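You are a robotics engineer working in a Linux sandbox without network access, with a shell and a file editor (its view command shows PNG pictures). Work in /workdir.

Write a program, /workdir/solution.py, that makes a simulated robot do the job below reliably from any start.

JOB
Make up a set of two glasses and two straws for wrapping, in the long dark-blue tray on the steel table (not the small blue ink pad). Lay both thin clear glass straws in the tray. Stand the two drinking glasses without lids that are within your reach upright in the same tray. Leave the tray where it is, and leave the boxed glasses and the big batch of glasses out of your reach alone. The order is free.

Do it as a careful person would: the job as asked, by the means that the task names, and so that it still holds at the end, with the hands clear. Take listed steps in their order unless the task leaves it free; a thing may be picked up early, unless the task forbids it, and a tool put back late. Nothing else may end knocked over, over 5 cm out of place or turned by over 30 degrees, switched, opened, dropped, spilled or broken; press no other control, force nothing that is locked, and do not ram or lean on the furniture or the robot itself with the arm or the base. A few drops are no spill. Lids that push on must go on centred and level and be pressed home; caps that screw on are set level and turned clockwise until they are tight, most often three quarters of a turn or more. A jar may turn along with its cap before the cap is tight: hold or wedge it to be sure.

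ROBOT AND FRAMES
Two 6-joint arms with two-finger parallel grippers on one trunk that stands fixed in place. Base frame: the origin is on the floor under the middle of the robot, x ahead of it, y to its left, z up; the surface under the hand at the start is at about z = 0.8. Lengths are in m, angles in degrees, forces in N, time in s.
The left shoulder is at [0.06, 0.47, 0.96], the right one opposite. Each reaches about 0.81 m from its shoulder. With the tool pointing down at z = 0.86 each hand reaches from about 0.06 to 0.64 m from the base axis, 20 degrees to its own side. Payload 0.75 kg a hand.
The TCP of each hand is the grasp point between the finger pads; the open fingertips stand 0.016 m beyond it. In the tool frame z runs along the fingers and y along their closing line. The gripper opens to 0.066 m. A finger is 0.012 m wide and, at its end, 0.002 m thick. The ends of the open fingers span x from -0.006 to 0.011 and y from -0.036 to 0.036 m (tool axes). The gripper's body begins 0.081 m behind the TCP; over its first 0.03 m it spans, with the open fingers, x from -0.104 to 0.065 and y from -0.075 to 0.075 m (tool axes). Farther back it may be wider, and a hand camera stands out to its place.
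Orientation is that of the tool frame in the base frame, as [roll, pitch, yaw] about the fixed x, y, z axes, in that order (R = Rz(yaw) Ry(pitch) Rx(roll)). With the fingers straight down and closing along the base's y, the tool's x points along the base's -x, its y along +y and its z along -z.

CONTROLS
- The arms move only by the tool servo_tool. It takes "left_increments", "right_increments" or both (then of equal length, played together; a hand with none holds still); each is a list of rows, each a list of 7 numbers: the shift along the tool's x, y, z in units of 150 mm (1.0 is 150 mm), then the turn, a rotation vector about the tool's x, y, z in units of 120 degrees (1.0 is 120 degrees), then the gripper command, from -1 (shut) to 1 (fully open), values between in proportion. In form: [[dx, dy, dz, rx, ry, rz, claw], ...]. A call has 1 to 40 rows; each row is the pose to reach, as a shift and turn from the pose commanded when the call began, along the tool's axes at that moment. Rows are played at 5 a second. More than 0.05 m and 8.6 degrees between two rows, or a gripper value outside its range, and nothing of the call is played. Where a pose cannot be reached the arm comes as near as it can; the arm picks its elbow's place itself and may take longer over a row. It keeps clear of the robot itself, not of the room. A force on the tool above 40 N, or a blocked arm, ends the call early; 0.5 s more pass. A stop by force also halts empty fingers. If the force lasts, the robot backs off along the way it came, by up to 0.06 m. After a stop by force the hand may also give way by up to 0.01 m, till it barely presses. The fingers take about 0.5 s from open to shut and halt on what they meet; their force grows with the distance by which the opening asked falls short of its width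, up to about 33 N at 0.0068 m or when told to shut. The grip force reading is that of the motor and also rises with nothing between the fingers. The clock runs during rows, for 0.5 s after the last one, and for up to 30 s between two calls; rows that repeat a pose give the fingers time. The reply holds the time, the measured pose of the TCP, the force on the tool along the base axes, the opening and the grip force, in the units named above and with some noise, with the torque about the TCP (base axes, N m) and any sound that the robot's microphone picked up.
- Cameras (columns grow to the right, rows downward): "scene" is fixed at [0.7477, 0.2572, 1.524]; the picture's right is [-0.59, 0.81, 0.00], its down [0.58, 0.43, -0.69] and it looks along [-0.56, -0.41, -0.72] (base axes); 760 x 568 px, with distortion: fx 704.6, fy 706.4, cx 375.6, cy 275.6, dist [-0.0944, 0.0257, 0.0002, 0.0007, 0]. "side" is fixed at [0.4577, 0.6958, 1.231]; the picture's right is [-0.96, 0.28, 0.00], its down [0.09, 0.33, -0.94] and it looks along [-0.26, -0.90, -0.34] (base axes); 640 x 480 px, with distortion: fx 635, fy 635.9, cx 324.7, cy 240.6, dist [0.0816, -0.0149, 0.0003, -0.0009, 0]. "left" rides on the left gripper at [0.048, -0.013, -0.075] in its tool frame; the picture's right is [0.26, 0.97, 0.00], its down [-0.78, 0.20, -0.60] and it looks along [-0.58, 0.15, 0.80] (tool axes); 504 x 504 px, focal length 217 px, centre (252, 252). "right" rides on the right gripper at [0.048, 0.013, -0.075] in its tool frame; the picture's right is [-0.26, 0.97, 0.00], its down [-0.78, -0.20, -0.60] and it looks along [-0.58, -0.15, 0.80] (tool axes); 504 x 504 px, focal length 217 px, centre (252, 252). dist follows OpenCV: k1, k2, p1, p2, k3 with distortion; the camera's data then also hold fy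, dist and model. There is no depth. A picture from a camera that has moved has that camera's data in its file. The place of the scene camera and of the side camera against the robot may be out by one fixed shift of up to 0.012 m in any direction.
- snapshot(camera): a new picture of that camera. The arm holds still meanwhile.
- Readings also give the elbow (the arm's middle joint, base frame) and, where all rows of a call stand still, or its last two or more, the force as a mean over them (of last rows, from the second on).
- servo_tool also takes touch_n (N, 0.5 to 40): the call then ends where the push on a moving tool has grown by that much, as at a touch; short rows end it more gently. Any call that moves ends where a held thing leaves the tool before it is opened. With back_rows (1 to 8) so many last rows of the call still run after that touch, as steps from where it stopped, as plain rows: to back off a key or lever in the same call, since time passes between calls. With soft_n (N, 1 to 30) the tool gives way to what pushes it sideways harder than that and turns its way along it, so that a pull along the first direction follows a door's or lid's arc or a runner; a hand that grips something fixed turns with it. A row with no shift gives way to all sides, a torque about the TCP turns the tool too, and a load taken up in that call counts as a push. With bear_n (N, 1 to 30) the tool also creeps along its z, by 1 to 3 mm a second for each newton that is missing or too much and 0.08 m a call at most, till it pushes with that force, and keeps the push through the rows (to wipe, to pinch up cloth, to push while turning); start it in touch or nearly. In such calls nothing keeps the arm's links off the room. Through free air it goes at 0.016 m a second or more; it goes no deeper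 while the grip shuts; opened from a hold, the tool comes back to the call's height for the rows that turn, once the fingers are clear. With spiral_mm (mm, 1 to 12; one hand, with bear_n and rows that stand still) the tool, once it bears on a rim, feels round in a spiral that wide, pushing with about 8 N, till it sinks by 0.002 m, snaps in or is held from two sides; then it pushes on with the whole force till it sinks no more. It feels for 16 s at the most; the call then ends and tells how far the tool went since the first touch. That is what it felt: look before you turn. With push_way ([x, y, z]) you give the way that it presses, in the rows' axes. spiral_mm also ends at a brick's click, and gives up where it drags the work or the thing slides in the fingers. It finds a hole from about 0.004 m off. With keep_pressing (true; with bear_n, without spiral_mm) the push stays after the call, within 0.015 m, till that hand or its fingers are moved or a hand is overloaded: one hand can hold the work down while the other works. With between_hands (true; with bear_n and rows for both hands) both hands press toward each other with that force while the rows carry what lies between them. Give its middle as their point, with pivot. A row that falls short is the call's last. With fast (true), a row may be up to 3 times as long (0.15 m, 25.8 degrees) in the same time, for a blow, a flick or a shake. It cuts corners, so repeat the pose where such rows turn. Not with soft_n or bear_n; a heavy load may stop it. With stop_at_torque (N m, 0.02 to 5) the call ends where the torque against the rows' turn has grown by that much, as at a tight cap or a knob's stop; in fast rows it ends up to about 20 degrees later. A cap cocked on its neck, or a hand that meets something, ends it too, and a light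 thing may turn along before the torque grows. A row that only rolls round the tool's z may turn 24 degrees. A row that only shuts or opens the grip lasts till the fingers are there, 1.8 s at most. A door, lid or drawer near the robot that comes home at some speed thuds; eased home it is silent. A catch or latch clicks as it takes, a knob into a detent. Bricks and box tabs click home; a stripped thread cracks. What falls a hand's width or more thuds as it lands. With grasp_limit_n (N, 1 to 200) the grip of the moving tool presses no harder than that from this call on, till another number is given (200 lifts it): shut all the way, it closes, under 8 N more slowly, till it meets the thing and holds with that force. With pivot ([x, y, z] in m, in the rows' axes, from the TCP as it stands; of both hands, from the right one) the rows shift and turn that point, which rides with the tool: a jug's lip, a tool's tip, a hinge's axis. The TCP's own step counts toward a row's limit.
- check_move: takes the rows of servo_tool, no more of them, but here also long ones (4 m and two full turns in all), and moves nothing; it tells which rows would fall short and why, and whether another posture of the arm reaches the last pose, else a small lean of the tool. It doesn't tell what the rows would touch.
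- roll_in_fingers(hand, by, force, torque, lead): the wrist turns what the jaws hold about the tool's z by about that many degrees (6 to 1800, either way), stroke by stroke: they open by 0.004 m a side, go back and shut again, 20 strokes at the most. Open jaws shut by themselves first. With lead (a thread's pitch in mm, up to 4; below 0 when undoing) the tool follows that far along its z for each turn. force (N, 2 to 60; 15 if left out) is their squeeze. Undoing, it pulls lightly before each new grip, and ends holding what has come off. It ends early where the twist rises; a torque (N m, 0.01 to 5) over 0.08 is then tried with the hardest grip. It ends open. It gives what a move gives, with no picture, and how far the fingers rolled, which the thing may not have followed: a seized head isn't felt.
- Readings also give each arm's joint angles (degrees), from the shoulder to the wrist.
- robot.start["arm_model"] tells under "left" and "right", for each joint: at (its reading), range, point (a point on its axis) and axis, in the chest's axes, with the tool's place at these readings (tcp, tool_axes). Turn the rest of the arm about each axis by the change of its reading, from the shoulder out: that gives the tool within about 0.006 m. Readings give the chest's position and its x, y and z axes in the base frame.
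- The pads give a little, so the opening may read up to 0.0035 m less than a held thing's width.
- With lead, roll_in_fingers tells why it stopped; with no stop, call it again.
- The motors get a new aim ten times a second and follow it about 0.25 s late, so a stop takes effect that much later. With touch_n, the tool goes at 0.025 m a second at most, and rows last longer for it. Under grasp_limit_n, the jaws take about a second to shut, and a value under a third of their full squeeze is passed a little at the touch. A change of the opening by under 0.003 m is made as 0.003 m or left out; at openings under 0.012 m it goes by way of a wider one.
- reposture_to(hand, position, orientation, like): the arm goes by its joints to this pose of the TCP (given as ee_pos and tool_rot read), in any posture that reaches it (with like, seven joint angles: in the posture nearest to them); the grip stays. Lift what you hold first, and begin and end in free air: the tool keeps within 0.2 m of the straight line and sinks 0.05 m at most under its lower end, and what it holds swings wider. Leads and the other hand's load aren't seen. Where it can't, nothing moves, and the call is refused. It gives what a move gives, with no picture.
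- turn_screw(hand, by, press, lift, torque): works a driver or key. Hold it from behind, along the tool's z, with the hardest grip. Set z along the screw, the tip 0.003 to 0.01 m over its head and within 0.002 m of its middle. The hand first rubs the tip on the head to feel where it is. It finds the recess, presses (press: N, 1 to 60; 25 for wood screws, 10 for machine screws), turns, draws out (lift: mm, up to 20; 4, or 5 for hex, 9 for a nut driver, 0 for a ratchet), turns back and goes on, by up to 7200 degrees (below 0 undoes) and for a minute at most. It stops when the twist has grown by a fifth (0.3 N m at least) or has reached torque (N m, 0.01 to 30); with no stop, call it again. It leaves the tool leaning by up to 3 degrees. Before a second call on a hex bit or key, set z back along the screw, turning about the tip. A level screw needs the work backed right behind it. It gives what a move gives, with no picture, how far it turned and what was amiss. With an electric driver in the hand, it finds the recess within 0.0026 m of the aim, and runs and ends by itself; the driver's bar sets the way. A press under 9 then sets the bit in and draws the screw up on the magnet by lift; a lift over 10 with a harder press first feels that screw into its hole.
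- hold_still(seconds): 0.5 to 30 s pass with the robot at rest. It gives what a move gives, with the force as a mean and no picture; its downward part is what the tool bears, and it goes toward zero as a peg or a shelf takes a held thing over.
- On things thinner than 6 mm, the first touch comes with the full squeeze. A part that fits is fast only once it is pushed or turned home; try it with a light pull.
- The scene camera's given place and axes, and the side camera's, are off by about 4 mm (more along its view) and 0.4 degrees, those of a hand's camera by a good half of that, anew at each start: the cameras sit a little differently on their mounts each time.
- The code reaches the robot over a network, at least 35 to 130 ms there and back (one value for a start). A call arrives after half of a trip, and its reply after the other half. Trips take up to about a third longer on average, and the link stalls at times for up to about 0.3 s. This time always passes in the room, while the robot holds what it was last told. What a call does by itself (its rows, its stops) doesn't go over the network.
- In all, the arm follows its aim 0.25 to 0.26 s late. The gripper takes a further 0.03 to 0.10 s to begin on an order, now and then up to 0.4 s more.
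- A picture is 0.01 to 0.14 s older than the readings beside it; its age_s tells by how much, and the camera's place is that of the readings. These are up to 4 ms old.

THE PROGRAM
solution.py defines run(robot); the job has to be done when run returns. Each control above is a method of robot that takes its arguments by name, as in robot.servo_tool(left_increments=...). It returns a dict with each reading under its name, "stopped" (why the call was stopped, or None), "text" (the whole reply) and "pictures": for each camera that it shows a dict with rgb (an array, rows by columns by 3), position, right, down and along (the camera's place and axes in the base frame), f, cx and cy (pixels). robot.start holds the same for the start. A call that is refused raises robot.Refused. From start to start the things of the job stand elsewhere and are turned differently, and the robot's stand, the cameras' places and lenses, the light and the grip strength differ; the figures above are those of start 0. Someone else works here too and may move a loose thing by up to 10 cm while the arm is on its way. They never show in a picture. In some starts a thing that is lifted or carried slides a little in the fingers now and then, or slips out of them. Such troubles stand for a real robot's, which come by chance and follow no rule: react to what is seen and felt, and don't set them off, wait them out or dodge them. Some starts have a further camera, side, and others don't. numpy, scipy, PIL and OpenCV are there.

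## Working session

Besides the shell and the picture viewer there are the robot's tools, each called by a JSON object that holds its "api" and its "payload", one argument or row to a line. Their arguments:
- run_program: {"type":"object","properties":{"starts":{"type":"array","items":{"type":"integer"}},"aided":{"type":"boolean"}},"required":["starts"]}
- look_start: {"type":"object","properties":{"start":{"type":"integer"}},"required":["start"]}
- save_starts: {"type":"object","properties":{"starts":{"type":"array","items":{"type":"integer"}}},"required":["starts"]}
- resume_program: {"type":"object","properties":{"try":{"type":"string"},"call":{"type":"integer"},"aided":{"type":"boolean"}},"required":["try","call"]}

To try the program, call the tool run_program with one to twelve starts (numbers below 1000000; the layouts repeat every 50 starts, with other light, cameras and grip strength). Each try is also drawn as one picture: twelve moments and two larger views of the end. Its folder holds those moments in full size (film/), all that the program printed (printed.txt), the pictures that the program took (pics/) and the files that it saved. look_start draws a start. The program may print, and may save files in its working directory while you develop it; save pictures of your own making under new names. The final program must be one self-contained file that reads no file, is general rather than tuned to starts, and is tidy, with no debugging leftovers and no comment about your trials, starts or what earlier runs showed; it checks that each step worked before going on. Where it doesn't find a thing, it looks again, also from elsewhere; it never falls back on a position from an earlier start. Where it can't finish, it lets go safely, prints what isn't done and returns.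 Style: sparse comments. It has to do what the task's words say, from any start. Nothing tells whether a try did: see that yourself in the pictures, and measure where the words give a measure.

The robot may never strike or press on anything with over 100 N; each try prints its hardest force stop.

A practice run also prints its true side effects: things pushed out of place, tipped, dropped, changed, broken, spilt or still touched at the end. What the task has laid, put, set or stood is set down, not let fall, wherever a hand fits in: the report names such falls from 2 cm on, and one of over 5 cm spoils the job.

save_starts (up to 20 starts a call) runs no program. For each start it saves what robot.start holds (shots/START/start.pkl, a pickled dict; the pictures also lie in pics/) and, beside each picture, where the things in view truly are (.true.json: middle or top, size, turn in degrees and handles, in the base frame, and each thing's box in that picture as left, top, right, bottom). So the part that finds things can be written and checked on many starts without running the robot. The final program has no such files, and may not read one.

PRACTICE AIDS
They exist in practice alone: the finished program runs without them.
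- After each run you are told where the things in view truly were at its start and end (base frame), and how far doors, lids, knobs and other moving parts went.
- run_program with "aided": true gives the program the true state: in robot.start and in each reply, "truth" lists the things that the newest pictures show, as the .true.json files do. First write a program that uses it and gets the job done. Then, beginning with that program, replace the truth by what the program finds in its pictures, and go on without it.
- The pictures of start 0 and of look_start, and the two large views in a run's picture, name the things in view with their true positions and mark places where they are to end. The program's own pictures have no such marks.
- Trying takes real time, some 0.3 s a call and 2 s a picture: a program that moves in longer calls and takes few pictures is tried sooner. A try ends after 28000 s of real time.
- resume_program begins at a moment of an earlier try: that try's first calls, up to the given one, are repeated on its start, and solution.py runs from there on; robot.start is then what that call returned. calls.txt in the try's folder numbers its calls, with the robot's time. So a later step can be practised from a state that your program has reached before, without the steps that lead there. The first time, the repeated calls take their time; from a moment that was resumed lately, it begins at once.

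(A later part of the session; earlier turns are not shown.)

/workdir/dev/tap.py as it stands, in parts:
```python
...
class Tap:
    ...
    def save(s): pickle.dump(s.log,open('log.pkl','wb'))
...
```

{"api": "run_program", "payload": {
  "starts": [40,41,42,43,44,45,46,47,48,49],
  "aided": false
}}

```text
start 40: the program ran to its end; ended at 543 s after 270 calls; force stops 0; side effects: none; picture: runs/036_start40/film.png
truly, at the start (base frame, m): glass straw middle [0.235, -0.036, 0.804], turned -101.0 degrees; straw tray top [0.474, 0.078, 0.803], turned 76.0 degrees; glass straw middle [0.296, 0.012, 0.804], turned 95.0 degrees; drinking glass middle [0.304, 0.168, 0.874], turned 92.0 degrees; drinking glass middle [0.331, -0.152, 0.874], turned 30.0 degrees; ink pad middle [0.39, 0.33, 0.808], turned -90.0 degrees; kitchen scale tare button middle [0.514, 0.305, 0.819], slid to -0.0 (shut 0.0, open 0.002); straw tray middle [0.474, 0.078, 0.811], turned 76.0 degrees; spray bottle trigger middle [0.487, -0.334, 1.025], turned to -0.0 degrees (shut 0.0, open 20.0); rubber stamp middle [0.4, 0.46, 0.837], turned -85.0 degrees; sponge middle [0.33, -0.28, 0.816]; spray bottle middle [0.5, -0.3, 0.935], turned 70.0 degrees; kitchen scale middle [0.6, 0.36, 0.809], turned -90.0 degrees; black plastic lid middle [0.598, 0.512, 0.882], turned 54.0 degrees; black plastic lid middle [0.599, 0.512, 0.849], turned -133.0 degrees; black plastic lid middle [0.598, 0.512, 0.816], turned -92.0 degrees
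truly, at the end (base frame, m): glass straw middle [0.43, 0.088, 0.808], turned -103.0 degrees; straw tray top [0.473, 0.078, 0.803], turned 76.0 degrees; glass straw middle [0.516, 0.068, 0.808], turned 77.0 degrees; drinking glass middle [0.485, 0.118, 0.878], turned 77.0 degrees; drinking glass middle [0.461, 0.023, 0.878], turned 50.0 degrees; spray bottle trigger middle [0.487, -0.334, 1.025], turned to -0.0 degrees (shut 0.0, open 20.0); rubber stamp middle [0.4, 0.46, 0.837], turned -85.0 degrees; sponge middle [0.33, -0.28, 0.816]; ink pad middle [0.39, 0.33, 0.808], turned -90.0 degrees; spray bottle middle [0.5, -0.3, 0.935], turned 70.0 degrees; packing slip middle [0.31, 0.6, 0.8], its own corners [[0.277, 0.655, 0.8], [0.269, 0.55, 0.8], [0.343, 0.545, 0.8], [0.351, 0.65, 0.8]], 100% lying open; kitchen scale tare button middle [0.514, 0.305, 0.819], slid to -0.0 (shut 0.0, open 0.002); black plastic lid middle [0.598, 0.512, 0.882], turned 54.0 degrees
truly, parts that move: kitchen scale tare button slides from 0 (shut) to 2 (open) mm: -0 at the start, -0 to -0 on the way, -0 at the end; spray bottle trigger turns from 0 (shut) to 20 (open) degrees: -0 at the start, -0 to -0 on the way, -0 at the end; long sample box flap turns from 0 (shut) to 190 (open) degrees: 150.1 at the start, 150.1 to 150.1 on the way, 150.1 at the end
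Looking afresh: the left arm was stopped: stopped in row 8 (left hand): the held thing left the tool; the commanded pose is now the measured one.
Looking afresh: the glass has slid in the fingers.
Both straws lie in the tray and both glasses stand in it.

start 41: the program ran to its end; ended at 485 s after 265 calls; force stops 0; side effects: none; picture: runs/036_start41/film.png
truly, at the start (base frame, m): glass straw middle [0.283, 0.048, 0.804], turned 102.0 degrees; straw tray top [0.476, 0.133, 0.803], turned -97.0 degrees; glass straw middle [0.36, 0.08, 0.804], turned -90.0 degrees; drinking glass middle [0.333, 0.244, 0.874], turned 38.0 degrees; drinking glass middle [0.346, -0.127, 0.874], turned 49.0 degrees; sponge middle [0.38, -0.23, 0.816]; spray bottle trigger middle [0.537, -0.284, 1.025], turned to -0.0 degrees (shut 0.0, open 20.0); spray bottle middle [0.55, -0.25, 0.935], turned 70.0 degrees; straw tray middle [0.476, 0.133, 0.811], turned -97.0 degrees; ink pad middle [0.44, 0.38, 0.808], turned -90.0 degrees; reject tray middle [0.705, -0.095, 0.815], turned -90.0 degrees; long sample box flap middle [0.762, -0.125, 0.998], turned to 150.1 degrees (shut 0.0, open 190.0); kitchen scale tare button middle [0.564, 0.355, 0.819], slid to -0.0 (shut 0.0, open 0.002); rubber stamp middle [0.45, 0.51, 0.837], turned -85.0 degrees
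truly, at the end (base frame, m): glass straw middle [0.429, 0.137, 0.808], turned 83.0 degrees; glass straw middle [0.521, 0.124, 0.808], turned -97.0 degrees; drinking glass middle [0.483, 0.187, 0.878], turned 44.0 degrees; drinking glass middle [0.472, 0.095, 0.878], turned 76.0 degrees; spray bottle trigger middle [0.537, -0.284, 1.025], turned to -0.0 degrees (shut 0.0, open 20.0); ink pad middle [0.44, 0.38, 0.808], turned -90.0 degrees; sponge middle [0.38, -0.23, 0.816]; packing slip middle [0.36, 0.65, 0.8], its own corners [[0.327, 0.705, 0.8], [0.319, 0.6, 0.8], [0.393, 0.595, 0.8], [0.401, 0.7, 0.8]], 100% lying open; spray bottle middle [0.55, -0.25, 0.935], turned 70.0 degrees
truly, parts that move: spray bottle trigger turns from 0 (shut) to 20 (open) degrees: -0 at the start, -0 to -0 on the way, -0 at the end; long sample box flap turns from 0 (shut) to 190 (open) degrees: 150.1 at the start, 150.1 to 150.1 on the way, 150.1 at the end; kitchen scale tare button slides from 0 (shut) to 2 (open) mm: -0 at the start, -0 to -0 on the way, -0 at the end; short sample box flap turns from 0 (shut) to 190 (open) degrees: 112 at the start, 112 to 112 on the way, 112 at the end
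Looking afresh: the straw is not where it was.
Looking afresh: a straw does not lie in the tray as it should.
Both straws lie in the tray and both glasses stand in it.

start 42: the program ran to its end; ended at 402 s after 222 calls; force stops 0; side effects: none; picture: runs/036_start42/film.png
truly, at the start (base frame, m): glass straw middle [0.25, -0.02, 0.804], turned -90.0 degrees; straw tray top [0.426, 0.032, 0.803], turned -73.0 degrees; glass straw middle [0.287, -0.022, 0.804], turned 86.0 degrees; drinking glass middle [0.263, 0.168, 0.874], turned 106.0 degrees; drinking glass middle [0.289, -0.198, 0.874], turned -48.0 degrees; ink pad middle [0.39, 0.28, 0.808], turned -90.0 degrees; straw tray middle [0.426, 0.032, 0.811], turned -73.0 degrees; kitchen scale tare button middle [0.514, 0.255, 0.819], slid to -0.0 (shut 0.0, open 0.002); sponge middle [0.33, -0.33, 0.816]; spray bottle middle [0.5, -0.35, 0.935], turned 70.0 degrees; rubber stamp middle [0.4, 0.41, 0.837], turned -85.0 degrees; kitchen scale middle [0.6, 0.31, 0.809], turned -90.0 degrees; long sample box flap middle [0.712, -0.225, 0.998], turned to 150.1 degrees (shut 0.0, open 190.0); reject tray middle [0.655, -0.195, 0.815], turned -90.0 degrees; black plastic lid middle [0.598, 0.462, 0.882], turned 54.0 degrees; black plastic lid middle [0.599, 0.462, 0.849], turned -133.0 degrees
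truly, at the end (base frame, m): glass straw middle [0.468, 0.046, 0.808], turned -73.0 degrees; straw tray top [0.425, 0.031, 0.803], turned -72.0 degrees; glass straw middle [0.382, 0.016, 0.808], turned 108.0 degrees; drinking glass middle [0.413, 0.071, 0.878], turned 91.0 degrees; drinking glass middle [0.442, -0.023, 0.878], turned -8.0 degrees; spray bottle trigger middle [0.487, -0.385, 1.025], turned to -0.0 degrees (shut 0.0, open 20.0); sponge middle [0.33, -0.33, 0.816]; rubber stamp middle [0.4, 0.41, 0.837], turned -85.0 degrees; packing slip middle [0.31, 0.55, 0.8], its own corners [[0.277, 0.605, 0.8], [0.27, 0.5, 0.8], [0.343, 0.495, 0.8], [0.351, 0.6, 0.8]], 100% lying open; spray bottle middle [0.5, -0.35, 0.935], turned 70.0 degrees; ink pad middle [0.39, 0.28, 0.808], turned -90.0 degrees; black plastic lid middle [0.598, 0.462, 0.882], turned 54.0 degrees; kitchen scale tare button middle [0.514, 0.255, 0.819], slid to -0.0 (shut 0.0, open 0.002); black plastic lid middle [0.599, 0.462, 0.849], turned -133.0 degrees
truly, parts that move: kitchen scale tare button slides from 0 (shut) to 2 (open) mm: -0 at the start, -0 to -0 on the way, -0 at the end; long sample box flap turns from 0 (shut) to 190 (open) degrees: 150.1 at the start, 150.1 to 150.1 on the way, 150.1 at the end; spray bottle trigger turns from 0 (shut) to 20 (open) degrees: -0 at the start, -0 to -0 on the way, -0 at the end
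Looking afresh: the glass has slid in the fingers.
Both straws lie in the tray and both glasses stand in it.

start 43: the program ran to its end; ended at 544 s after 297 calls; force stops 0; side effects: none; picture: runs/036_start43/film.png
truly, at the start (base frame, m): glass straw middle [0.235, -0.011, 0.804], turned -93.0 degrees; straw tray top [0.455, 0.104, 0.803], turned -67.0 degrees; glass straw middle [0.312, 0.021, 0.804], turned 91.0 degrees; drinking glass middle [0.278, 0.203, 0.874], turned -151.0 degrees; drinking glass middle [0.336, -0.167, 0.874], turned 99.0 degrees; spray bottle trigger middle [0.487, -0.335, 1.025], turned to -0.0 degrees (shut 0.0, open 20.0); sponge middle [0.33, -0.28, 0.816]; spray bottle middle [0.5, -0.3, 0.935], turned 70.0 degrees; ink pad middle [0.39, 0.33, 0.808], turned -90.0 degrees; straw tray middle [0.455, 0.104, 0.811], turned -67.0 degrees; kitchen scale tare button middle [0.514, 0.305, 0.819], slid to -0.0 (shut 0.0, open 0.002); long sample box flap middle [0.712, -0.175, 0.998], turned to 150.1 degrees (shut 0.0, open 190.0); rubber stamp middle [0.4, 0.46, 0.837], turned -85.0 degrees; reject tray middle [0.655, -0.145, 0.815], turned -90.0 degrees; kitchen scale middle [0.6, 0.36, 0.809], turned -90.0 degrees
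truly, at the end (base frame, m): glass straw middle [0.409, 0.087, 0.808], turned -67.0 degrees; straw tray top [0.456, 0.104, 0.803], turned -67.0 degrees; glass straw middle [0.498, 0.12, 0.808], turned 112.0 degrees; drinking glass middle [0.47, 0.065, 0.878], turned -170.0 degrees; drinking glass middle [0.434, 0.153, 0.878], turned 136.0 degrees; spray bottle trigger middle [0.487, -0.335, 1.025], turned to -0.0 degrees (shut 0.0, open 20.0); rubber stamp middle [0.4, 0.46, 0.837], turned -85.0 degrees; sponge middle [0.33, -0.28, 0.816]; ink pad middle [0.39, 0.33, 0.808], turned -90.0 degrees; packing slip middle [0.31, 0.6, 0.8], its own corners [[0.277, 0.655, 0.8], [0.27, 0.55, 0.8], [0.343, 0.545, 0.8], [0.351, 0.65, 0.8]], 100% lying open; spray bottle middle [0.5, -0.3, 0.935], turned 70.0 degrees; kitchen scale tare button middle [0.514, 0.305, 0.819], slid to -0.0 (shut 0.0, open 0.002); black plastic lid middle [0.598, 0.512, 0.882], turned 54.0 degrees; black plastic lid middle [0.599, 0.512, 0.849], turned -133.0 degrees
truly, parts that move: spray bottle trigger turns from 0 (shut) to 20 (open) degrees: -0 at the start, -0 to -0 on the way, -0 at the end; kitchen scale tare button slides from 0 (shut) to 2 (open) mm: -0 at the start, -0 to -0 on the way, -0 at the end; long sample box flap turns from 0 (shut) to 190 (open) degrees: 150.1 at the start, 150.1 to 150.1 on the way, 150.1 at the end; short sample box flap turns from 0 (shut) to 190 (open) degrees: 112 at the start, 112 to 112 on the way, 112 at the end
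Looking afresh: the straw is not where it was.
Both straws lie in the tray and both glasses stand in it.

start 44: the program ran to its end; ended at 508 s after 265 calls; force stops 0; side effects: none; picture: runs/036_start44/film.png
truly, at the start (base frame, m): glass straw middle [0.3, 0.03, 0.804], turned -90.0 degrees; straw tray top [0.52, 0.104, 0.803], turned -96.0 degrees; glass straw middle [0.368, -0.006, 0.804], turned -68.0 degrees; drinking glass middle [0.344, 0.189, 0.874], turned -92.0 degrees; drinking glass middle [0.454, -0.174, 0.874], turned -123.0 degrees; sponge middle [0.38, -0.28, 0.816]; ink pad middle [0.44, 0.33, 0.808], turned -90.0 degrees; straw tray middle [0.52, 0.104, 0.811], turned -96.0 degrees; spray bottle middle [0.55, -0.3, 0.935], turned 70.0 degrees; kitchen scale tare button middle [0.564, 0.305, 0.819], slid to -0.0 (shut 0.0, open 0.002); rubber stamp middle [0.45, 0.46, 0.837], turned -85.0 degrees
truly, at the end (base frame, m): glass straw middle [0.561, 0.098, 0.808], turned -97.0 degrees; straw tray top [0.516, 0.105, 0.803], turned -96.0 degrees; glass straw middle [0.472, 0.113, 0.808], turned -95.0 degrees; drinking glass middle [0.524, 0.16, 0.878], turned -113.0 degrees; drinking glass middle [0.514, 0.063, 0.878], turned -90.0 degrees; spray bottle trigger middle [0.537, -0.335, 1.025], turned to -0.0 degrees (shut 0.0, open 20.0); sponge middle [0.38, -0.28, 0.816]; rubber stamp middle [0.45, 0.46, 0.837], turned -85.0 degrees; ink pad middle [0.44, 0.33, 0.808], turned -90.0 degrees; packing slip middle [0.36, 0.6, 0.8], its own corners [[0.327, 0.655, 0.8], [0.32, 0.55, 0.8], [0.393, 0.545, 0.8], [0.401, 0.65, 0.8]], 100% lying open; spray bottle middle [0.55, -0.3, 0.935], turned 70.0 degrees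; kitchen scale tare button middle [0.564, 0.305, 0.819], slid to -0.0 (shut 0.0, open 0.002)
truly, parts that move: kitchen scale tare button slides from 0 (shut) to 2 (open) mm: -0 at the start, -0 to -0 on the way, -0 at the end; spray bottle trigger turns from 0 (shut) to 20 (open) degrees: -0 at the start, -0 to -0 on the way, -0 at the end; long sample box flap turns from 0 (shut) to 190 (open) degrees: 150.1 at the start, 150.1 to 150.1 on the way, 150.1 at the end; short sample box flap turns from 0 (shut) to 190 (open) degrees: 112 at the start, 112 to 112 on the way, 112 at the end
Looking afresh: a straw does not lie in the tray as it should.
Looking afresh: a straw does not lie in the tray as it should.
Both straws lie in the tray and both glasses stand in it.

start 45: the program ran to its end; ended at 291 s after 168 calls; force stops 0; side effects: none; picture: runs/036_start45/film.png
truly, at the start (base frame, m): glass straw middle [0.345, -0.001, 0.804], turned 70.0 degrees; straw tray top [0.484, 0.07, 0.803], turned -100.0 degrees; glass straw middle [0.276, 0.0, 0.804], turned -90.0 degrees; drinking glass middle [0.262, 0.194, 0.874], turned -13.0 degrees; drinking glass middle [0.419, -0.155, 0.874], turned 9.0 degrees; spray bottle trigger middle [0.487, -0.335, 1.025], turned to -0.0 degrees (shut 0.0, open 20.0); sponge middle [0.33, -0.28, 0.816]; spray bottle middle [0.5, -0.3, 0.935], turned 70.0 degrees; straw tray middle [0.484, 0.07, 0.811], turned -100.0 degrees; ink pad middle [0.39, 0.33, 0.808], turned -90.0 degrees; kitchen scale tare button middle [0.514, 0.305, 0.819], slid to -0.0 (shut 0.0, open 0.002); long sample box flap middle [0.712, -0.175, 0.998], turned to 150.1 degrees (shut 0.0, open 190.0); reject tray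 middle [0.655, -0.145, 0.815], turned -90.0 degrees; rubber stamp middle [0.4, 0.46, 0.837], turned -85.0 degrees; kitchen scale middle [0.6, 0.36, 0.809], turned -90.0 degrees
truly, at the end (base frame, m): glass straw middle [0.439, 0.076, 0.808], turned 81.0 degrees; straw tray top [0.483, 0.07, 0.803], turned -100.0 degrees; glass straw middle [0.527, 0.059, 0.808], turned -101.0 degrees; drinking glass middle [0.49, 0.108, 0.878], turned -31.0 degrees; drinking glass middle [0.475, 0.002, 0.878], turned 35.0 degrees; spray bottle trigger middle [0.487, -0.335, 1.025], turned to -0.0 degrees (shut 0.0, open 20.0); rubber stamp middle [0.4, 0.46, 0.837], turned -85.0 degrees; sponge middle [0.33, -0.28, 0.816]; ink pad middle [0.39, 0.33, 0.808], turned -90.0 degrees; spray bottle middle [0.5, -0.3, 0.935], turned 70.0 degrees; packing slip middle [0.31, 0.6, 0.8], its own corners [[0.277, 0.655, 0.8], [0.27, 0.55, 0.8], [0.343, 0.545, 0.8], [0.351, 0.65, 0.8]], 100% lying open; kitchen scale tare button middle [0.514, 0.305, 0.819], slid to -0.0 (shut 0.0, open 0.002)
truly, parts that move: spray bottle trigger turns from 0 (shut) to 20 (open) degrees: -0 at the start, -0 to -0 on the way, -0 at the end; kitchen scale tare button slides from 0 (shut) to 2 (open) mm: -0 at the start, -0 to -0 on the way, -0 at the end; long sample box flap turns from 0 (shut) to 190 (open) degrees: 150.1 at the start, 150.1 to 150.1 on the way, 150.1 at the end; short sample box flap turns from 0 (shut) to 190 (open) degrees: 112 at the start, 112 to 112 on the way, 112 at the end
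Both straws lie in the tray and both glasses stand in it.

start 46: the program ran to its end; ended at 597 s after 313 calls; force stops 0; side effects: none; picture: runs/036_start46/film.png
truly, at the start (base frame, m): glass straw middle [0.238, 0.044, 0.804], turned 115.0 degrees; straw tray top [0.449, -0.001, 0.803], turned 82.0 degrees; glass straw middle [0.314, 0.06, 0.804], turned 91.0 degrees; drinking glass middle [0.338, 0.214, 0.874], turned -95.0 degrees; drinking glass middle [0.296, -0.157, 0.874], turned -101.0 degrees; ink pad middle [0.39, 0.33, 0.808], turned -90.0 degrees; kitchen scale tare button middle [0.514, 0.305, 0.819], slid to -0.0 (shut 0.0, open 0.002); spray bottle trigger middle [0.487, -0.334, 1.025], turned to -0.0 degrees (shut 0.0, open 20.0); sponge middle [0.33, -0.28, 0.816]; rubber stamp middle [0.4, 0.46, 0.837], turned -85.0 degrees; straw tray middle [0.449, -0.001, 0.811], turned 82.0 degrees; spray bottle middle [0.5, -0.3, 0.935], turned 70.0 degrees; kitchen scale middle [0.6, 0.36, 0.809], turned -90.0 degrees; black plastic lid middle [0.598, 0.512, 0.882], turned 54.0 degrees
truly, at the end (base frame, m): glass straw middle [0.405, 0.006, 0.808], turned 81.0 degrees; straw tray top [0.455, -0.006, 0.803], turned 81.0 degrees; glass straw middle [0.495, -0.005, 0.808], turned 82.0 degrees; drinking glass middle [0.46, 0.05, 0.878], turned -124.0 degrees; drinking glass middle [0.446, -0.042, 0.878], turned -83.0 degrees; spray bottle trigger middle [0.487, -0.334, 1.025], turned to -0.0 degrees (shut 0.0, open 20.0); rubber stamp middle [0.4, 0.46, 0.837], turned -85.0 degrees; sponge middle [0.33, -0.28, 0.816]; ink pad middle [0.39, 0.33, 0.808], turned -90.0 degrees; packing slip middle [0.31, 0.6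, 0.8], its own corners [[0.277, 0.655, 0.8], [0.269, 0.55, 0.8], [0.343, 0.545, 0.8], [0.351, 0.65, 0.8]], 100% lying open; spray bottle middle [0.5, -0.3, 0.935], turned 70.0 degrees; kitchen scale tare button middle [0.514, 0.305, 0.819], slid to -0.0 (shut 0.0, open 0.002); black plastic lid middle [0.598, 0.512, 0.882], turned 54.0 degrees
truly, parts that move: kitchen scale tare button slides from 0 (shut) to 2 (open) mm: -0 at the start, -0 to -0 on the way, -0 at the end; spray bottle trigger turns from 0 (shut) to 20 (open) degrees: -0 at the start, -0 to -0 on the way, -0 at the end; long sample box flap turns from 0 (shut) to 190 (open) degrees: 150.1 at the start, 150.1 to 150.1 on the way, 150.1 at the end; short sample box flap turns from 0 (shut) to 190 (open) degrees: 112 at the start, 112 to 112 on the way, 112 at the end
Looking afresh: the straw is not where it was.
Looking afresh: the right arm was stopped: stopped in row 13 (right hand): the held thing left the tool; the commanded pose is now the measured one.
Looking afresh: the left arm was stopped: stopped in row 6 (left hand): the held thing left the tool; the commanded pose is now the measured one.
Both straws lie in the tray and both glasses stand in it.

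start 47: the program ran to its end; ended at 418 s after 225 calls; force stops 0; side effects: none; picture: runs/036_start47/film.png
truly, at the start (base frame, m): glass straw middle [0.24, 0.057, 0.804], turned 86.0 degrees; straw tray top [0.421, 0.1, 0.803], turned 92.0 degrees; glass straw middle [0.315, 0.093, 0.804], turned 77.0 degrees; drinking glass middle [0.259, 0.262, 0.874], turned 60.0 degrees; drinking glass middle [0.351, -0.131, 0.874], turned 103.0 degrees; straw tray middle [0.421, 0.1, 0.811], turned 92.0 degrees; sponge middle [0.33, -0.23, 0.816]; spray bottle middle [0.5, -0.25, 0.935], turned 70.0 degrees; spray bottle trigger middle [0.487, -0.285, 1.025], turned to -0.0 degrees (shut 0.0, open 20.0); ink pad middle [0.39, 0.38, 0.808], turned -90.0 degrees; reject tray middle [0.655, -0.095, 0.815], turned -90.0 degrees; long sample box flap middle [0.712, -0.125, 0.998], turned to 150.1 degrees (shut 0.0, open 190.0); kitchen scale tare button middle [0.514, 0.355, 0.819], slid to -0.0 (shut 0.0, open 0.002); rubber stamp middle [0.4, 0.51, 0.837], turned -85.0 degrees
truly, at the end (base frame, m): glass straw middle [0.377, 0.099, 0.808], turned 93.0 degrees; straw tray top [0.422, 0.099, 0.803], turned 92.0 degrees; glass straw middle [0.467, 0.102, 0.808], turned 92.0 degrees; drinking glass middle [0.422, 0.14, 0.878], turned 59.0 degrees; drinking glass middle [0.429, 0.045, 0.878], turned 128.0 degrees; spray bottle trigger middle [0.487, -0.285, 1.025], turned to -0.0 degrees (shut 0.0, open 20.0); ink pad middle [0.39, 0.38, 0.808], turned -90.0 degrees; rubber stamp middle [0.4, 0.51, 0.837], turned -85.0 degrees; sponge middle [0.33, -0.23, 0.816]; spray bottle middle [0.5, -0.25, 0.935], turned 70.0 degrees; kitchen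 scale tare button middle [0.514, 0.355, 0.819], slid to -0.0 (shut 0.0, open 0.002)
truly, parts that move: spray bottle trigger turns from 0 (shut) to 20 (open) degrees: -0 at the start, -0 to -0 on the way, -0 at the end; long sample box flap turns from 0 (shut) to 190 (open) degrees: 150.1 at the start, 150.1 to 150.1 on the way, 150.1 at the end; kitchen scale tare button slides from 0 (shut) to 2 (open) mm: -0 at the start, -0 to -0 on the way, -0 at the end; desk lamp switch slides from 0 (shut) to 2 (open) mm: -0 at the start, -0 to -0 on the way, -0 at the end; short sample box flap turns from 0 (shut) to 190 (open) degrees: 112 at the start, 112 to 112 on the way, 112 at the end
Looking afresh: the left arm was stopped: stopped in row 6 (left hand): the held thing left the tool; the commanded pose is now the measured one.
Both straws lie in the tray and both glasses stand in it.

start 48: the program ran to its end; ended at 404 s after 219 calls; force stops 0; side effects: none; picture: runs/036_start48/film.png
truly, at the start (base frame, m): glass straw middle [0.232, -0.025, 0.804], turned 87.0 degrees; straw tray top [0.476, 0.029, 0.803], turned -84.0 degrees; glass straw middle [0.285, -0.012, 0.804], turned 96.0 degrees; drinking glass middle [0.343, 0.163, 0.874], turned 119.0 degrees; drinking glass middle [0.339, -0.169, 0.874], turned -75.0 degrees; ink pad middle [0.39, 0.28, 0.808], turned -90.0 degrees; straw tray middle [0.476, 0.029, 0.811], turned -84.0 degrees; sponge middle [0.33, -0.33, 0.816]; kitchen scale tare button middle [0.514, 0.255, 0.819], slid to -0.0 (shut 0.0, open 0.002); spray bottle middle [0.5, -0.35, 0.935], turned 70.0 degrees; rubber stamp middle [0.4, 0.41, 0.837], turned -85.0 degrees; kitchen scale middle [0.6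, 0.31, 0.809], turned -90.0 degrees; reject tray middle [0.655, -0.195, 0.815], turned -90.0 degrees; long sample box flap middle [0.712, -0.225, 0.998], turned to 150.1 degrees (shut 0.0, open 190.0); black plastic lid middle [0.598, 0.462, 0.882], turned 54.0 degrees
truly, at the end (base frame, m): glass straw middle [0.432, 0.028, 0.808], turned 96.0 degrees; glass straw middle [0.522, 0.038, 0.808], turned 96.0 degrees; drinking glass middle [0.475, 0.07, 0.878], turned 88.0 degrees; drinking glass middle [0.484, -0.027, 0.878], turned -58.0 degrees; spray bottle trigger middle [0.487, -0.385, 1.025], turned to -0.0 degrees (shut 0.0, open 20.0); sponge middle [0.33, -0.33, 0.816]; rubber stamp middle [0.4, 0.41, 0.837], turned -85.0 degrees; packing slip middle [0.31, 0.55, 0.8], its own corners [[0.277, 0.605, 0.8], [0.27, 0.5, 0.8], [0.343, 0.495, 0.8], [0.351, 0.6, 0.8]], 100% lying open; spray bottle middle [0.5, -0.35, 0.935], turned 70.0 degrees; ink pad middle [0.39, 0.28, 0.808], turned -90.0 degrees; black plastic lid middle [0.598, 0.462, 0.882], turned 54.0 degrees; kitchen scale tare button middle [0.514, 0.255, 0.819], slid to -0.0 (shut 0.0, open 0.002); black plastic lid middle [0.599, 0.462, 0.849], turned -133.0 degrees
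truly, parts that move: kitchen scale tare button slides from 0 (shut) to 2 (open) mm: -0 at the start, -0 to -0 on the way, -0 at the end; long sample box flap turns from 0 (shut) to 190 (open) degrees: 150.1 at the start, 150.1 to 150.1 on the way, 150.1 at the end; spray bottle trigger turns from 0 (shut) to 20 (open) degrees: -0 at the start, -0 to -0 on the way, -0 at the end
Looking afresh: the glass has slid in the fingers.
Both straws lie in the tray and both glasses stand in it.

start 49: the program ran to its end; ended at 416 s after 228 calls; force stops 0; side effects: none; picture: runs/036_start49/film.png
truly, at the start (base frame, m): glass straw middle [0.251, 0.098, 0.804], turned 68.0 degrees; straw tray top [0.461, 0.107, 0.803], turned -7.0 degrees; glass straw middle [0.31, 0.08, 0.804], turned -90.0 degrees; drinking glass middle [0.409, 0.265, 0.874], turned 29.0 degrees; drinking glass middle [0.391, -0.111, 0.874], turned -156.0 degrees; kitchen scale tare button middle [0.514, 0.355, 0.819], slid to -0.0 (shut 0.0, open 0.002); ink pad middle [0.39, 0.38, 0.808], turned -90.0 degrees; spray bottle trigger middle [0.487, -0.285, 1.025], turned to -0.0 degrees (shut 0.0, open 20.0); sponge middle [0.33, -0.23, 0.816]; spray bottle middle [0.5, -0.25, 0.935], turned 70.0 degrees; rubber stamp middle [0.4, 0.51, 0.837], turned -85.0 degrees; kitchen scale middle [0.6, 0.41, 0.809], turned -90.0 degrees; straw tray middle [0.461, 0.107, 0.811], turned -7.0 degrees; black plastic lid middle [0.599, 0.562, 0.882], turned 54.0 degrees; black plastic lid middle [0.599, 0.562, 0.849], turned -133.0 degrees; black plastic lid middle [0.598, 0.562, 0.816], turned -92.0 degrees
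truly, at the end (base frame, m): glass straw middle [0.456, 0.062, 0.808], turned 171.0 degrees; glass straw middle [0.469, 0.154, 0.808], turned -8.0 degrees; drinking glass middle [0.41, 0.116, 0.878], turned 7.0 degrees; drinking glass middle [0.502, 0.101, 0.878], turned -106.0 degrees; spray bottle trigger middle [0.487, -0.285, 1.025], turned to -0.0 degrees (shut 0.0, open 20.0); ink pad middle [0.39, 0.38, 0.808], turned -90.0 degrees; rubber stamp middle [0.4, 0.51, 0.837], turned -85.0 degrees; sponge middle [0.33, -0.23, 0.816]; spray bottle middle [0.5, -0.25, 0.935], turned 70.0 degrees; packing slip middle [0.31, 0.65, 0.8], its own corners [[0.277, 0.705, 0.8], [0.27, 0.6, 0.8], [0.343, 0.595, 0.8], [0.351, 0.7, 0.8]], 100% lying open; kitchen scale tare button middle [0.514, 0.355, 0.819], slid to -0.0 (shut 0.0, open 0.002); black plastic lid middle [0.599, 0.562, 0.882], turned 54.0 degrees
truly, parts that move: kitchen scale tare button slides from 0 (shut) to 2 (open) mm: -0 at the start, -0 to -0 on the way, -0 at the end; spray bottle trigger turns from 0 (shut) to 20 (open) degrees: -0 at the start, -0 to -0 on the way, -0 at the end; long sample box flap turns from 0 (shut) to 190 (open) degrees: 150.1 at the start, 150.1 to 150.1 on the way, 150.1 at the end; short sample box flap turns from 0 (shut) to 190 (open) degrees: 112 at the start, 112 to 112 on the way, 112 at the end
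Looking afresh: the right arm was stopped: stopped in row 9 (right hand): the held thing left the tool; the commanded pose is now the measured one.
Both straws lie in the tray and both glasses stand in it.
```

```bash
cd /workdir && cp solution.py dev/solution_final_036.py && ls runs/036_start44 && ls runs/036_start44/film && python - <<'E'
import numpy as np
# tray pose (end where reported, else start), tray start, straws (x,y,z,yaw), glasses (x,y,z)
D={
40:((.473,.078,76),(.474,.078,76),[(.43,.088,.808,-103),(.516,.068,.808,77)],[(.485,.118,.878),(.461,.023,.878)]),
41:((.476,.133,-97),(.476,.133,-97),[(.429,.137,.808,83),(.521,.124,.808,-97)],[(.483,.187,.878),(.472,.095,.878)]),
42:((.425,.031,-72),(.426,.032,-73),[(.468,.046,.808,-73),(.382,.016,.808,108)],[(.413,.071,.878),(.442,-.023,.878)]),
43:((.456,.104,-67),(.455,.104,-67),[(.409,.087,.808,-67),(.498,.12,.808,112)],[(.47,.065,.878),(.434,.153,.878)]),
44:((.516,.105,-96),(.52,.104,-96),[(.561,.098,.808,-97),(.472,.113,.808,-95)],[(.524,.16,.878),(.514,.063,.878)]),
45:((.483,.07,-100),(.484,.07,-100),[(.439,.076,.808,81),(.527,.059,.808,-101)],[(.49,.108,.878),(.475,.002,.878)]),
46:((.455,-.006,81),(.449,-.001,82),[(.405,.006,.808,81),(.495,-.005,.808,82)],[(.46,.05,.878),(.446,-.042,.878)]),
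47:((.422,.099,92),(.421,.1,92),[(.377,.099,.808,93),(.467,.102,.808,92)],[(.422,.14,.878),(.429,.045,.878)]),
48:((.476,.029,-84),(.476,.029,-84),[(.432,.028,.808,96),(.522,.038,.808,96)],[(.475,.07,.878),(.484,-.027,.878)]),
49:((.461,.107,-7),(.461,.107,-7),[(.456,.062,.808,171),(.469,.154,.808,-8)],[(.41,.116,.878),(.502,.101,.878)]),
}
for k,(t,t0,ss,gs) in D.items():
    a=np.radians(t[2]);R=np.array([[np.cos(a),-np.sin(a)],[np.sin(a),np.cos(a)]])
    loc=lambda p:(np.array(p[:2])-t[:2])@R
    ends=[loc(np.array(s[:2])+e*.1*np.array([np.cos(np.radians(s[3])),np.sin(np.radians(s[3]))])) for s in ss for e in(-1,1)]
    m=np.abs(ends).max(0)*1000
    g=np.abs([loc(p) for p in gs]).max(0)*1000+35.5
    print(k,'tray moved %.0f mm'%(1000*np.hypot(t[0]-t0[0],t[1]-t0[1])),'| straw ends out to',m.round(),'| glass out to',g.round(),'(inner wall 114, 54)')
E
```

```text
calls.txt
film
film.png
pics
printed.txt
solution.py
00_0s.png
01_21s.png
02_51s.png
03_98s.png
04_120s.png
05_145s.png
06_186s.png
07_236s.png
08_274s.png
09_359s.png
10_434s.png
11_508s.png
40 tray moved 1 mm | straw ends out to [101.  46.] | glass out to [92. 37.] (inner wall 114, 54)
41 tray moved 0 mm | straw ends out to [103.  47.] | glass out to [90. 36.] (inner wall 114, 54)
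42 tray moved 1 mm | straw ends out to [101.  47.] | glass out to [92. 36.] (inner wall 114, 54)
43 tray moved 1 mm | straw ends out to [103.  50.] | glass out to [89. 38.] (inner wall 114, 54)
44 tray moved 4 mm | straw ends out to [103.  47.] | glass out to [91. 38.] (inner wall 114, 54)
45 tray moved 1 mm | straw ends out to [103.  47.] | glass out to [104.  39.] (inner wall 114, 54)
46 tray moved 8 mm | straw ends out to [107.  51.] | glass out to [92. 39.] (inner wall 114, 54)
47 tray moved 1 mm | straw ends out to [102.  47.] | glass out to [90. 41.] (inner wall 114, 54)
48 tray moved 0 mm | straw ends out to [104.  47.] | glass out to [92. 39.] (inner wall 114, 54)
49 tray moved 0 mm | straw ends out to [102.  49.] | glass out to [87. 38.] (inner wall 114, 54)
```

View /workdir/runs/036_start44/film.png

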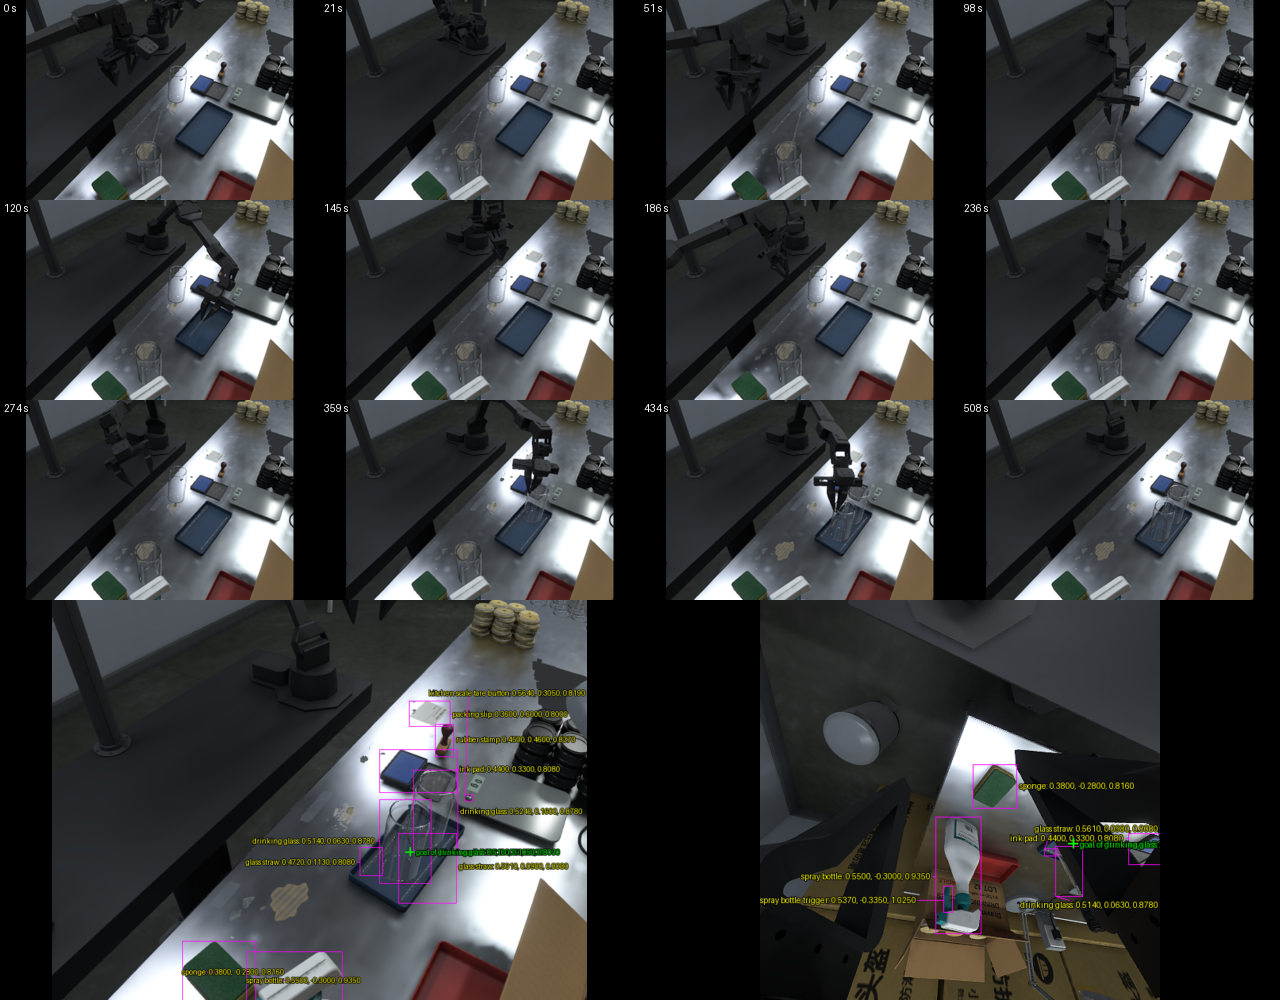

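```bash
cd /workdir && python - <<'E'
from PIL import Image, ImageDraw
import glob
W=Image.new('RGB',(5*380,2*380))
for i,s in enumerate(range(40,50)):
    f=sorted(glob.glob(f'runs/036_start{s}/film/*.png'))[-1]
    im=Image.open(f).convert('RGB'); print(im.size,end=' ')
    w,h=im.size
    im=im.crop((int(w*.38),int(h*.28),int(w*.38)+int(h*.6),int(h*.88))).resize((380,380),Image.LANCZOS)
    ImageDraw.Draw(im).text((5,5),str(s),fill=(255,255,0))
    W.paste(im,((i%5)*380,(i//5)*380))
W.save('dev/ends_036.png')
E
echo; head -c 1500 runs/036_start44/calls.txt; echo; ls runs/036_start44/pics | head -8; ls runs/036_start44/pics | wc -l
for s in 40 41 42 43 44 46 47 48 49; do echo == $s; grep -n -i -E "left the tool|thud|stopped" runs/036_start$s/calls.txt | cut -c1-220; done
```

```text
(640, 400) (640, 400) (640, 400) (640, 400) (640, 400) (640, 400) (640, 400) (640, 400) (640, 400) (640, 400) 
1 0.9 s reposture_to
2 3.5 s servo_tool
3 4.3 s reposture_to
4 7.8 s servo_tool
5 7.9 s snapshot
6 8.1 s snapshot
7 11.7 s servo_tool
8 11.8 s snapshot
9 15.3 s servo_tool
10 15.4 s snapshot
11 18.9 s servo_tool
12 19.1 s snapshot
13 20.9 s servo_tool
14 21.0 s snapshot
15 24.7 s servo_tool
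16 24.8 s snapshot
17 30.5 s servo_tool
18 30.6 s snapshot
19 32.7 s servo_tool
20 32.8 s snapshot
21 37.1 s servo_tool
22 37.2 s snapshot
23 40.3 s servo_tool
24 43.9 s servo_tool
25 44.0 s snapshot
26 47.5 s servo_tool
27 47.6 s snapshot
28 51.1 s servo_tool
29 51.2 s snapshot
30 53.1 s servo_tool
31 53.2 s snapshot
32 56.9 s servo_tool
33 57.0 s snapshot
34 62.1 s servo_tool
35 62.2 s snapshot
36 64.3 s servo_tool
37 64.5 s snapshot
38 68.7 s servo_tool
39 68.9 s snapshot
40 71.9 s servo_tool
41 98.3 s servo_tool
42 98.4 s snapshot
43 99.0 s snapshot
44 100.4 s servo_tool
45 101.5 s servo_tool
46 102.5 s servo_tool
47 102.6 s snapshot
48 104.0 s servo_tool
49 105.1 s servo_tool
50 106.1 s servo_tool
51 107.3 s servo_tool
52 109.2 s servo_tool
53 111.0 s servo_tool
54 114.0 s servo_tool
55 116.1 s servo_tool
56 119.9 s servo_tool
57 120.0 s snapshot
58 120.1 s snapshot
59 122.5 s servo_tool
60 124.4 s servo_tool
61 125.4 s servo_tool
62 127.1 s servo_tool
63 128.5 s servo_tool
64 130.1 s servo_tool
65 132.8 s servo_tool
66 132.9 s snapshot
67 133.0 s snapshot
68 137.7 s servo_tool
69 137.8 s snapshot
70 138.0 s snapshot
71 141.6 s servo_tool
72 141.8 s snapshot
73 145.0 s servo_tool
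74 1
000_left.json
000_left.png
000_right.json
000_right.png
000_scene.json
000_scene.png
000_side.json
000_side.png
220
== 40
== 41
== 42
== 43
== 44
== 46
== 47
== 48
== 49
```

View /workdir/dev/ends_036.png

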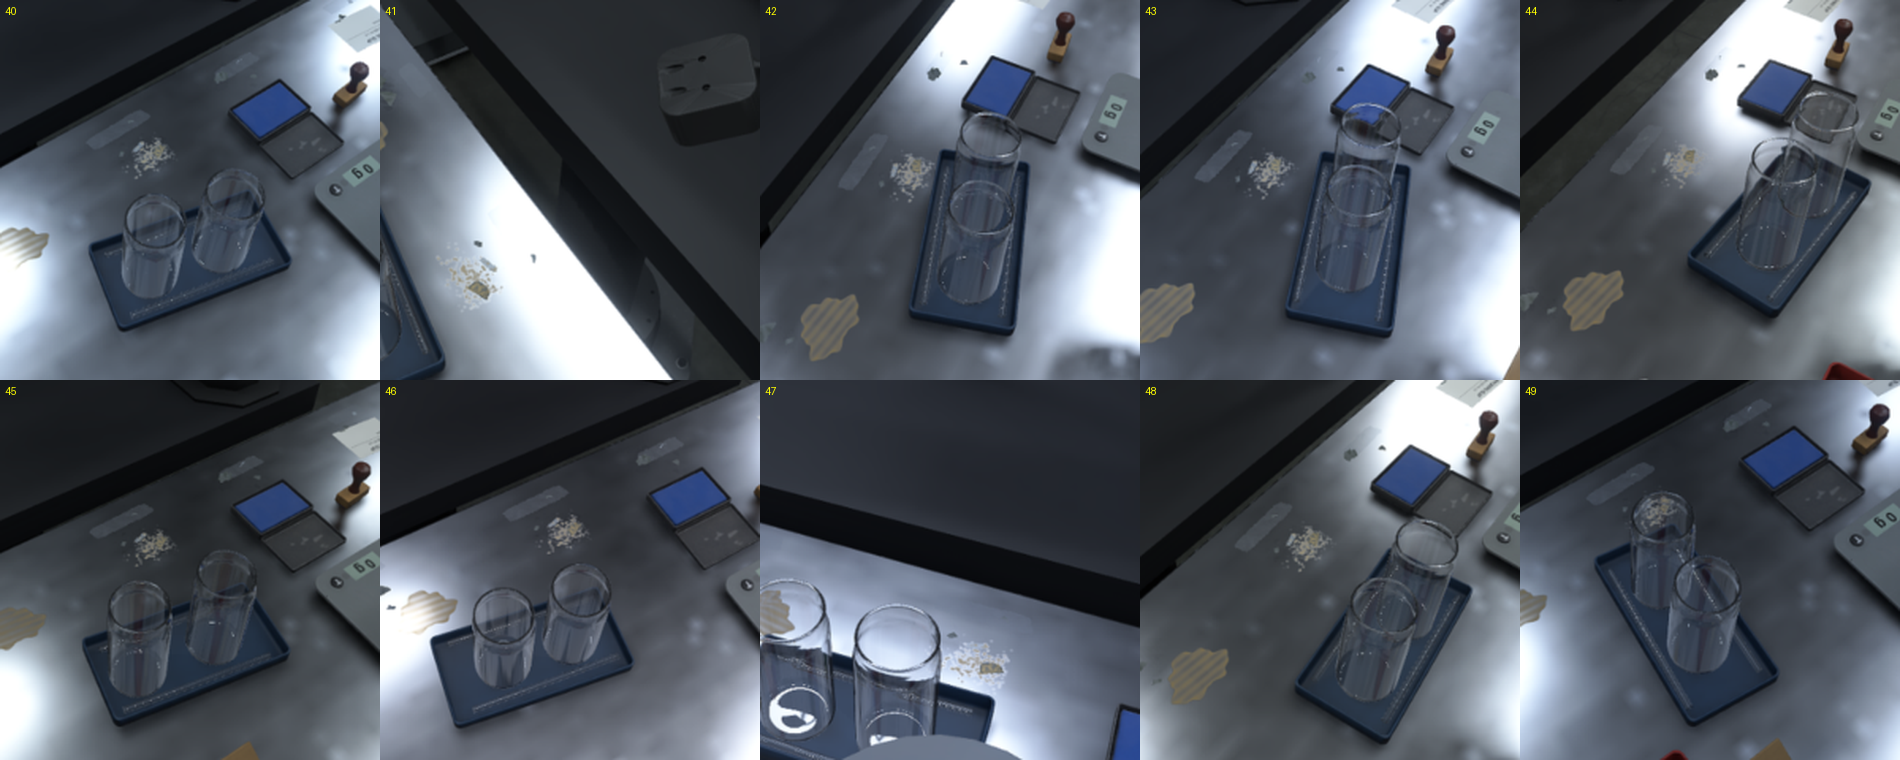

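```bash
cd /workdir && ls runs/036_start44/pics/*.png | xargs -n1 basename | tr '\n' ' '; echo; echo; ls runs/036_start41/pics/*.png | xargs -n1 basename | tr '\n' ' '; python - <<'E'
from PIL import Image, ImageDraw
import glob
W=Image.new('RGB',(2*640,400))
for i,s in enumerate((41,47)):
    f=sorted(glob.glob(f'runs/036_start{s}/film/*.png'))[-1]
    W.paste(Image.open(f).convert('RGB'),(i*640,0))
W.save('dev/ends_036b.png')
E
```

```text
000_left.png 000_right.png 000_scene.png 000_side.png 006_scene.png 007_side.png 009_left.png 012_left.png 014_left.png 017_left.png 019_left.png 022_left.png 024_left.png 027_left.png 031_right.png 033_right.png 036_right.png 038_right.png 041_right.png 044_right.png 046_right.png 049_right.png 053_scene.png 054_left.png 058_left.png 071_left.png 072_scene.png 081_left.png 082_scene.png 084_scene.png 085_side.png 087_left.png 089_left.png 092_left.png 094_left.png 097_left.png 099_left.png 101_left.png 104_left.png 107_right.png 110_right.png 112_right.png 114_right.png 116_right.png 119_right.png 121_right.png 124_right.png 128_scene.png 129_left.png 132_left.png 140_left.png 141_scene.png 148_left.png 149_scene.png 151_scene.png 152_side.png 154_left.png 156_left.png 158_left.png 160_left.png 163_left.png 165_left.png 167_left.png 169_left.png 173_right.png 175_right.png 177_right.png 179_right.png 182_right.png 184_right.png 186_right.png 188_right.png 192_scene.png 193_left.png 198_left.png 201_left.png 203_left.png 205_left.png 211_left.png 214_scene.png 215_right.png 222_right.png 225_right.png 229_right.png 234_right.png 237_scene.png 238_left.png 243_left.png 246_left.png 248_left.png 253_left.png 258_left.png 260_scene.png 261_side.png 263_left.png 265_left.png 267_left.png 269_left.png 271_left.png 273_left.png 276_left.png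 278_left.png 281_right.png 283_right.png 285_right.png 287_right.png 290_right.png 292_right.png 294_right.png 296_right.png 

000_left.png 000_right.png 000_scene.png 000_side.png 006_scene.png 007_side.png 009_left.png 012_left.png 014_left.png 017_left.png 019_left.png 022_left.png 024_left.png 027_left.png 031_right.png 033_right.png 036_right.png 038_right.png 041_right.png 044_right.png 046_right.png 049_right.png 053_scene.png 054_left.png 056_scene.png 057_side.png 059_left.png 062_left.png 064_left.png 066_left.png 069_left.png 071_left.png 074_left.png 076_left.png 080_right.png 083_right.png 085_right.png 087_right.png 090_right.png 092_right.png 095_right.png 097_right.png 101_scene.png 102_left.png 104_left.png 112_left.png 113_scene.png 121_left.png 122_scene.png 125_scene.png 126_left.png 129_left.png 139_left.png 140_scene.png 147_left.png 148_scene.png 150_scene.png 151_side.png 153_left.png 155_left.png 157_left.png 159_left.png 162_left.png 164_left.png 166_left.png 168_left.png 172_right.png 174_right.png 176_right.png 178_right.png 181_right.png 183_right.png 185_right.png 187_right.png 191_scene.png 192_left.png 198_left.png 201_left.png 203_left.png 208_left.png 214_left.png 217_scene.png 218_right.png 223_right.png 226_right.png 229_right.png 235_right.png 238_scene.png 239_left.png 244_left.png 247_left.png 249_left.png 252_left.png 257_left.png 259_scene.png 260_side.png 262_left.png 264_left.png 266_left.png 268_left.png 270_left.png 272_left.png 275_left.png 277_left.png 280_right.png 282_right.png 284_right.png 286_right.png 289_right.png 291_right.png 293_right.png 295_right.png 
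```

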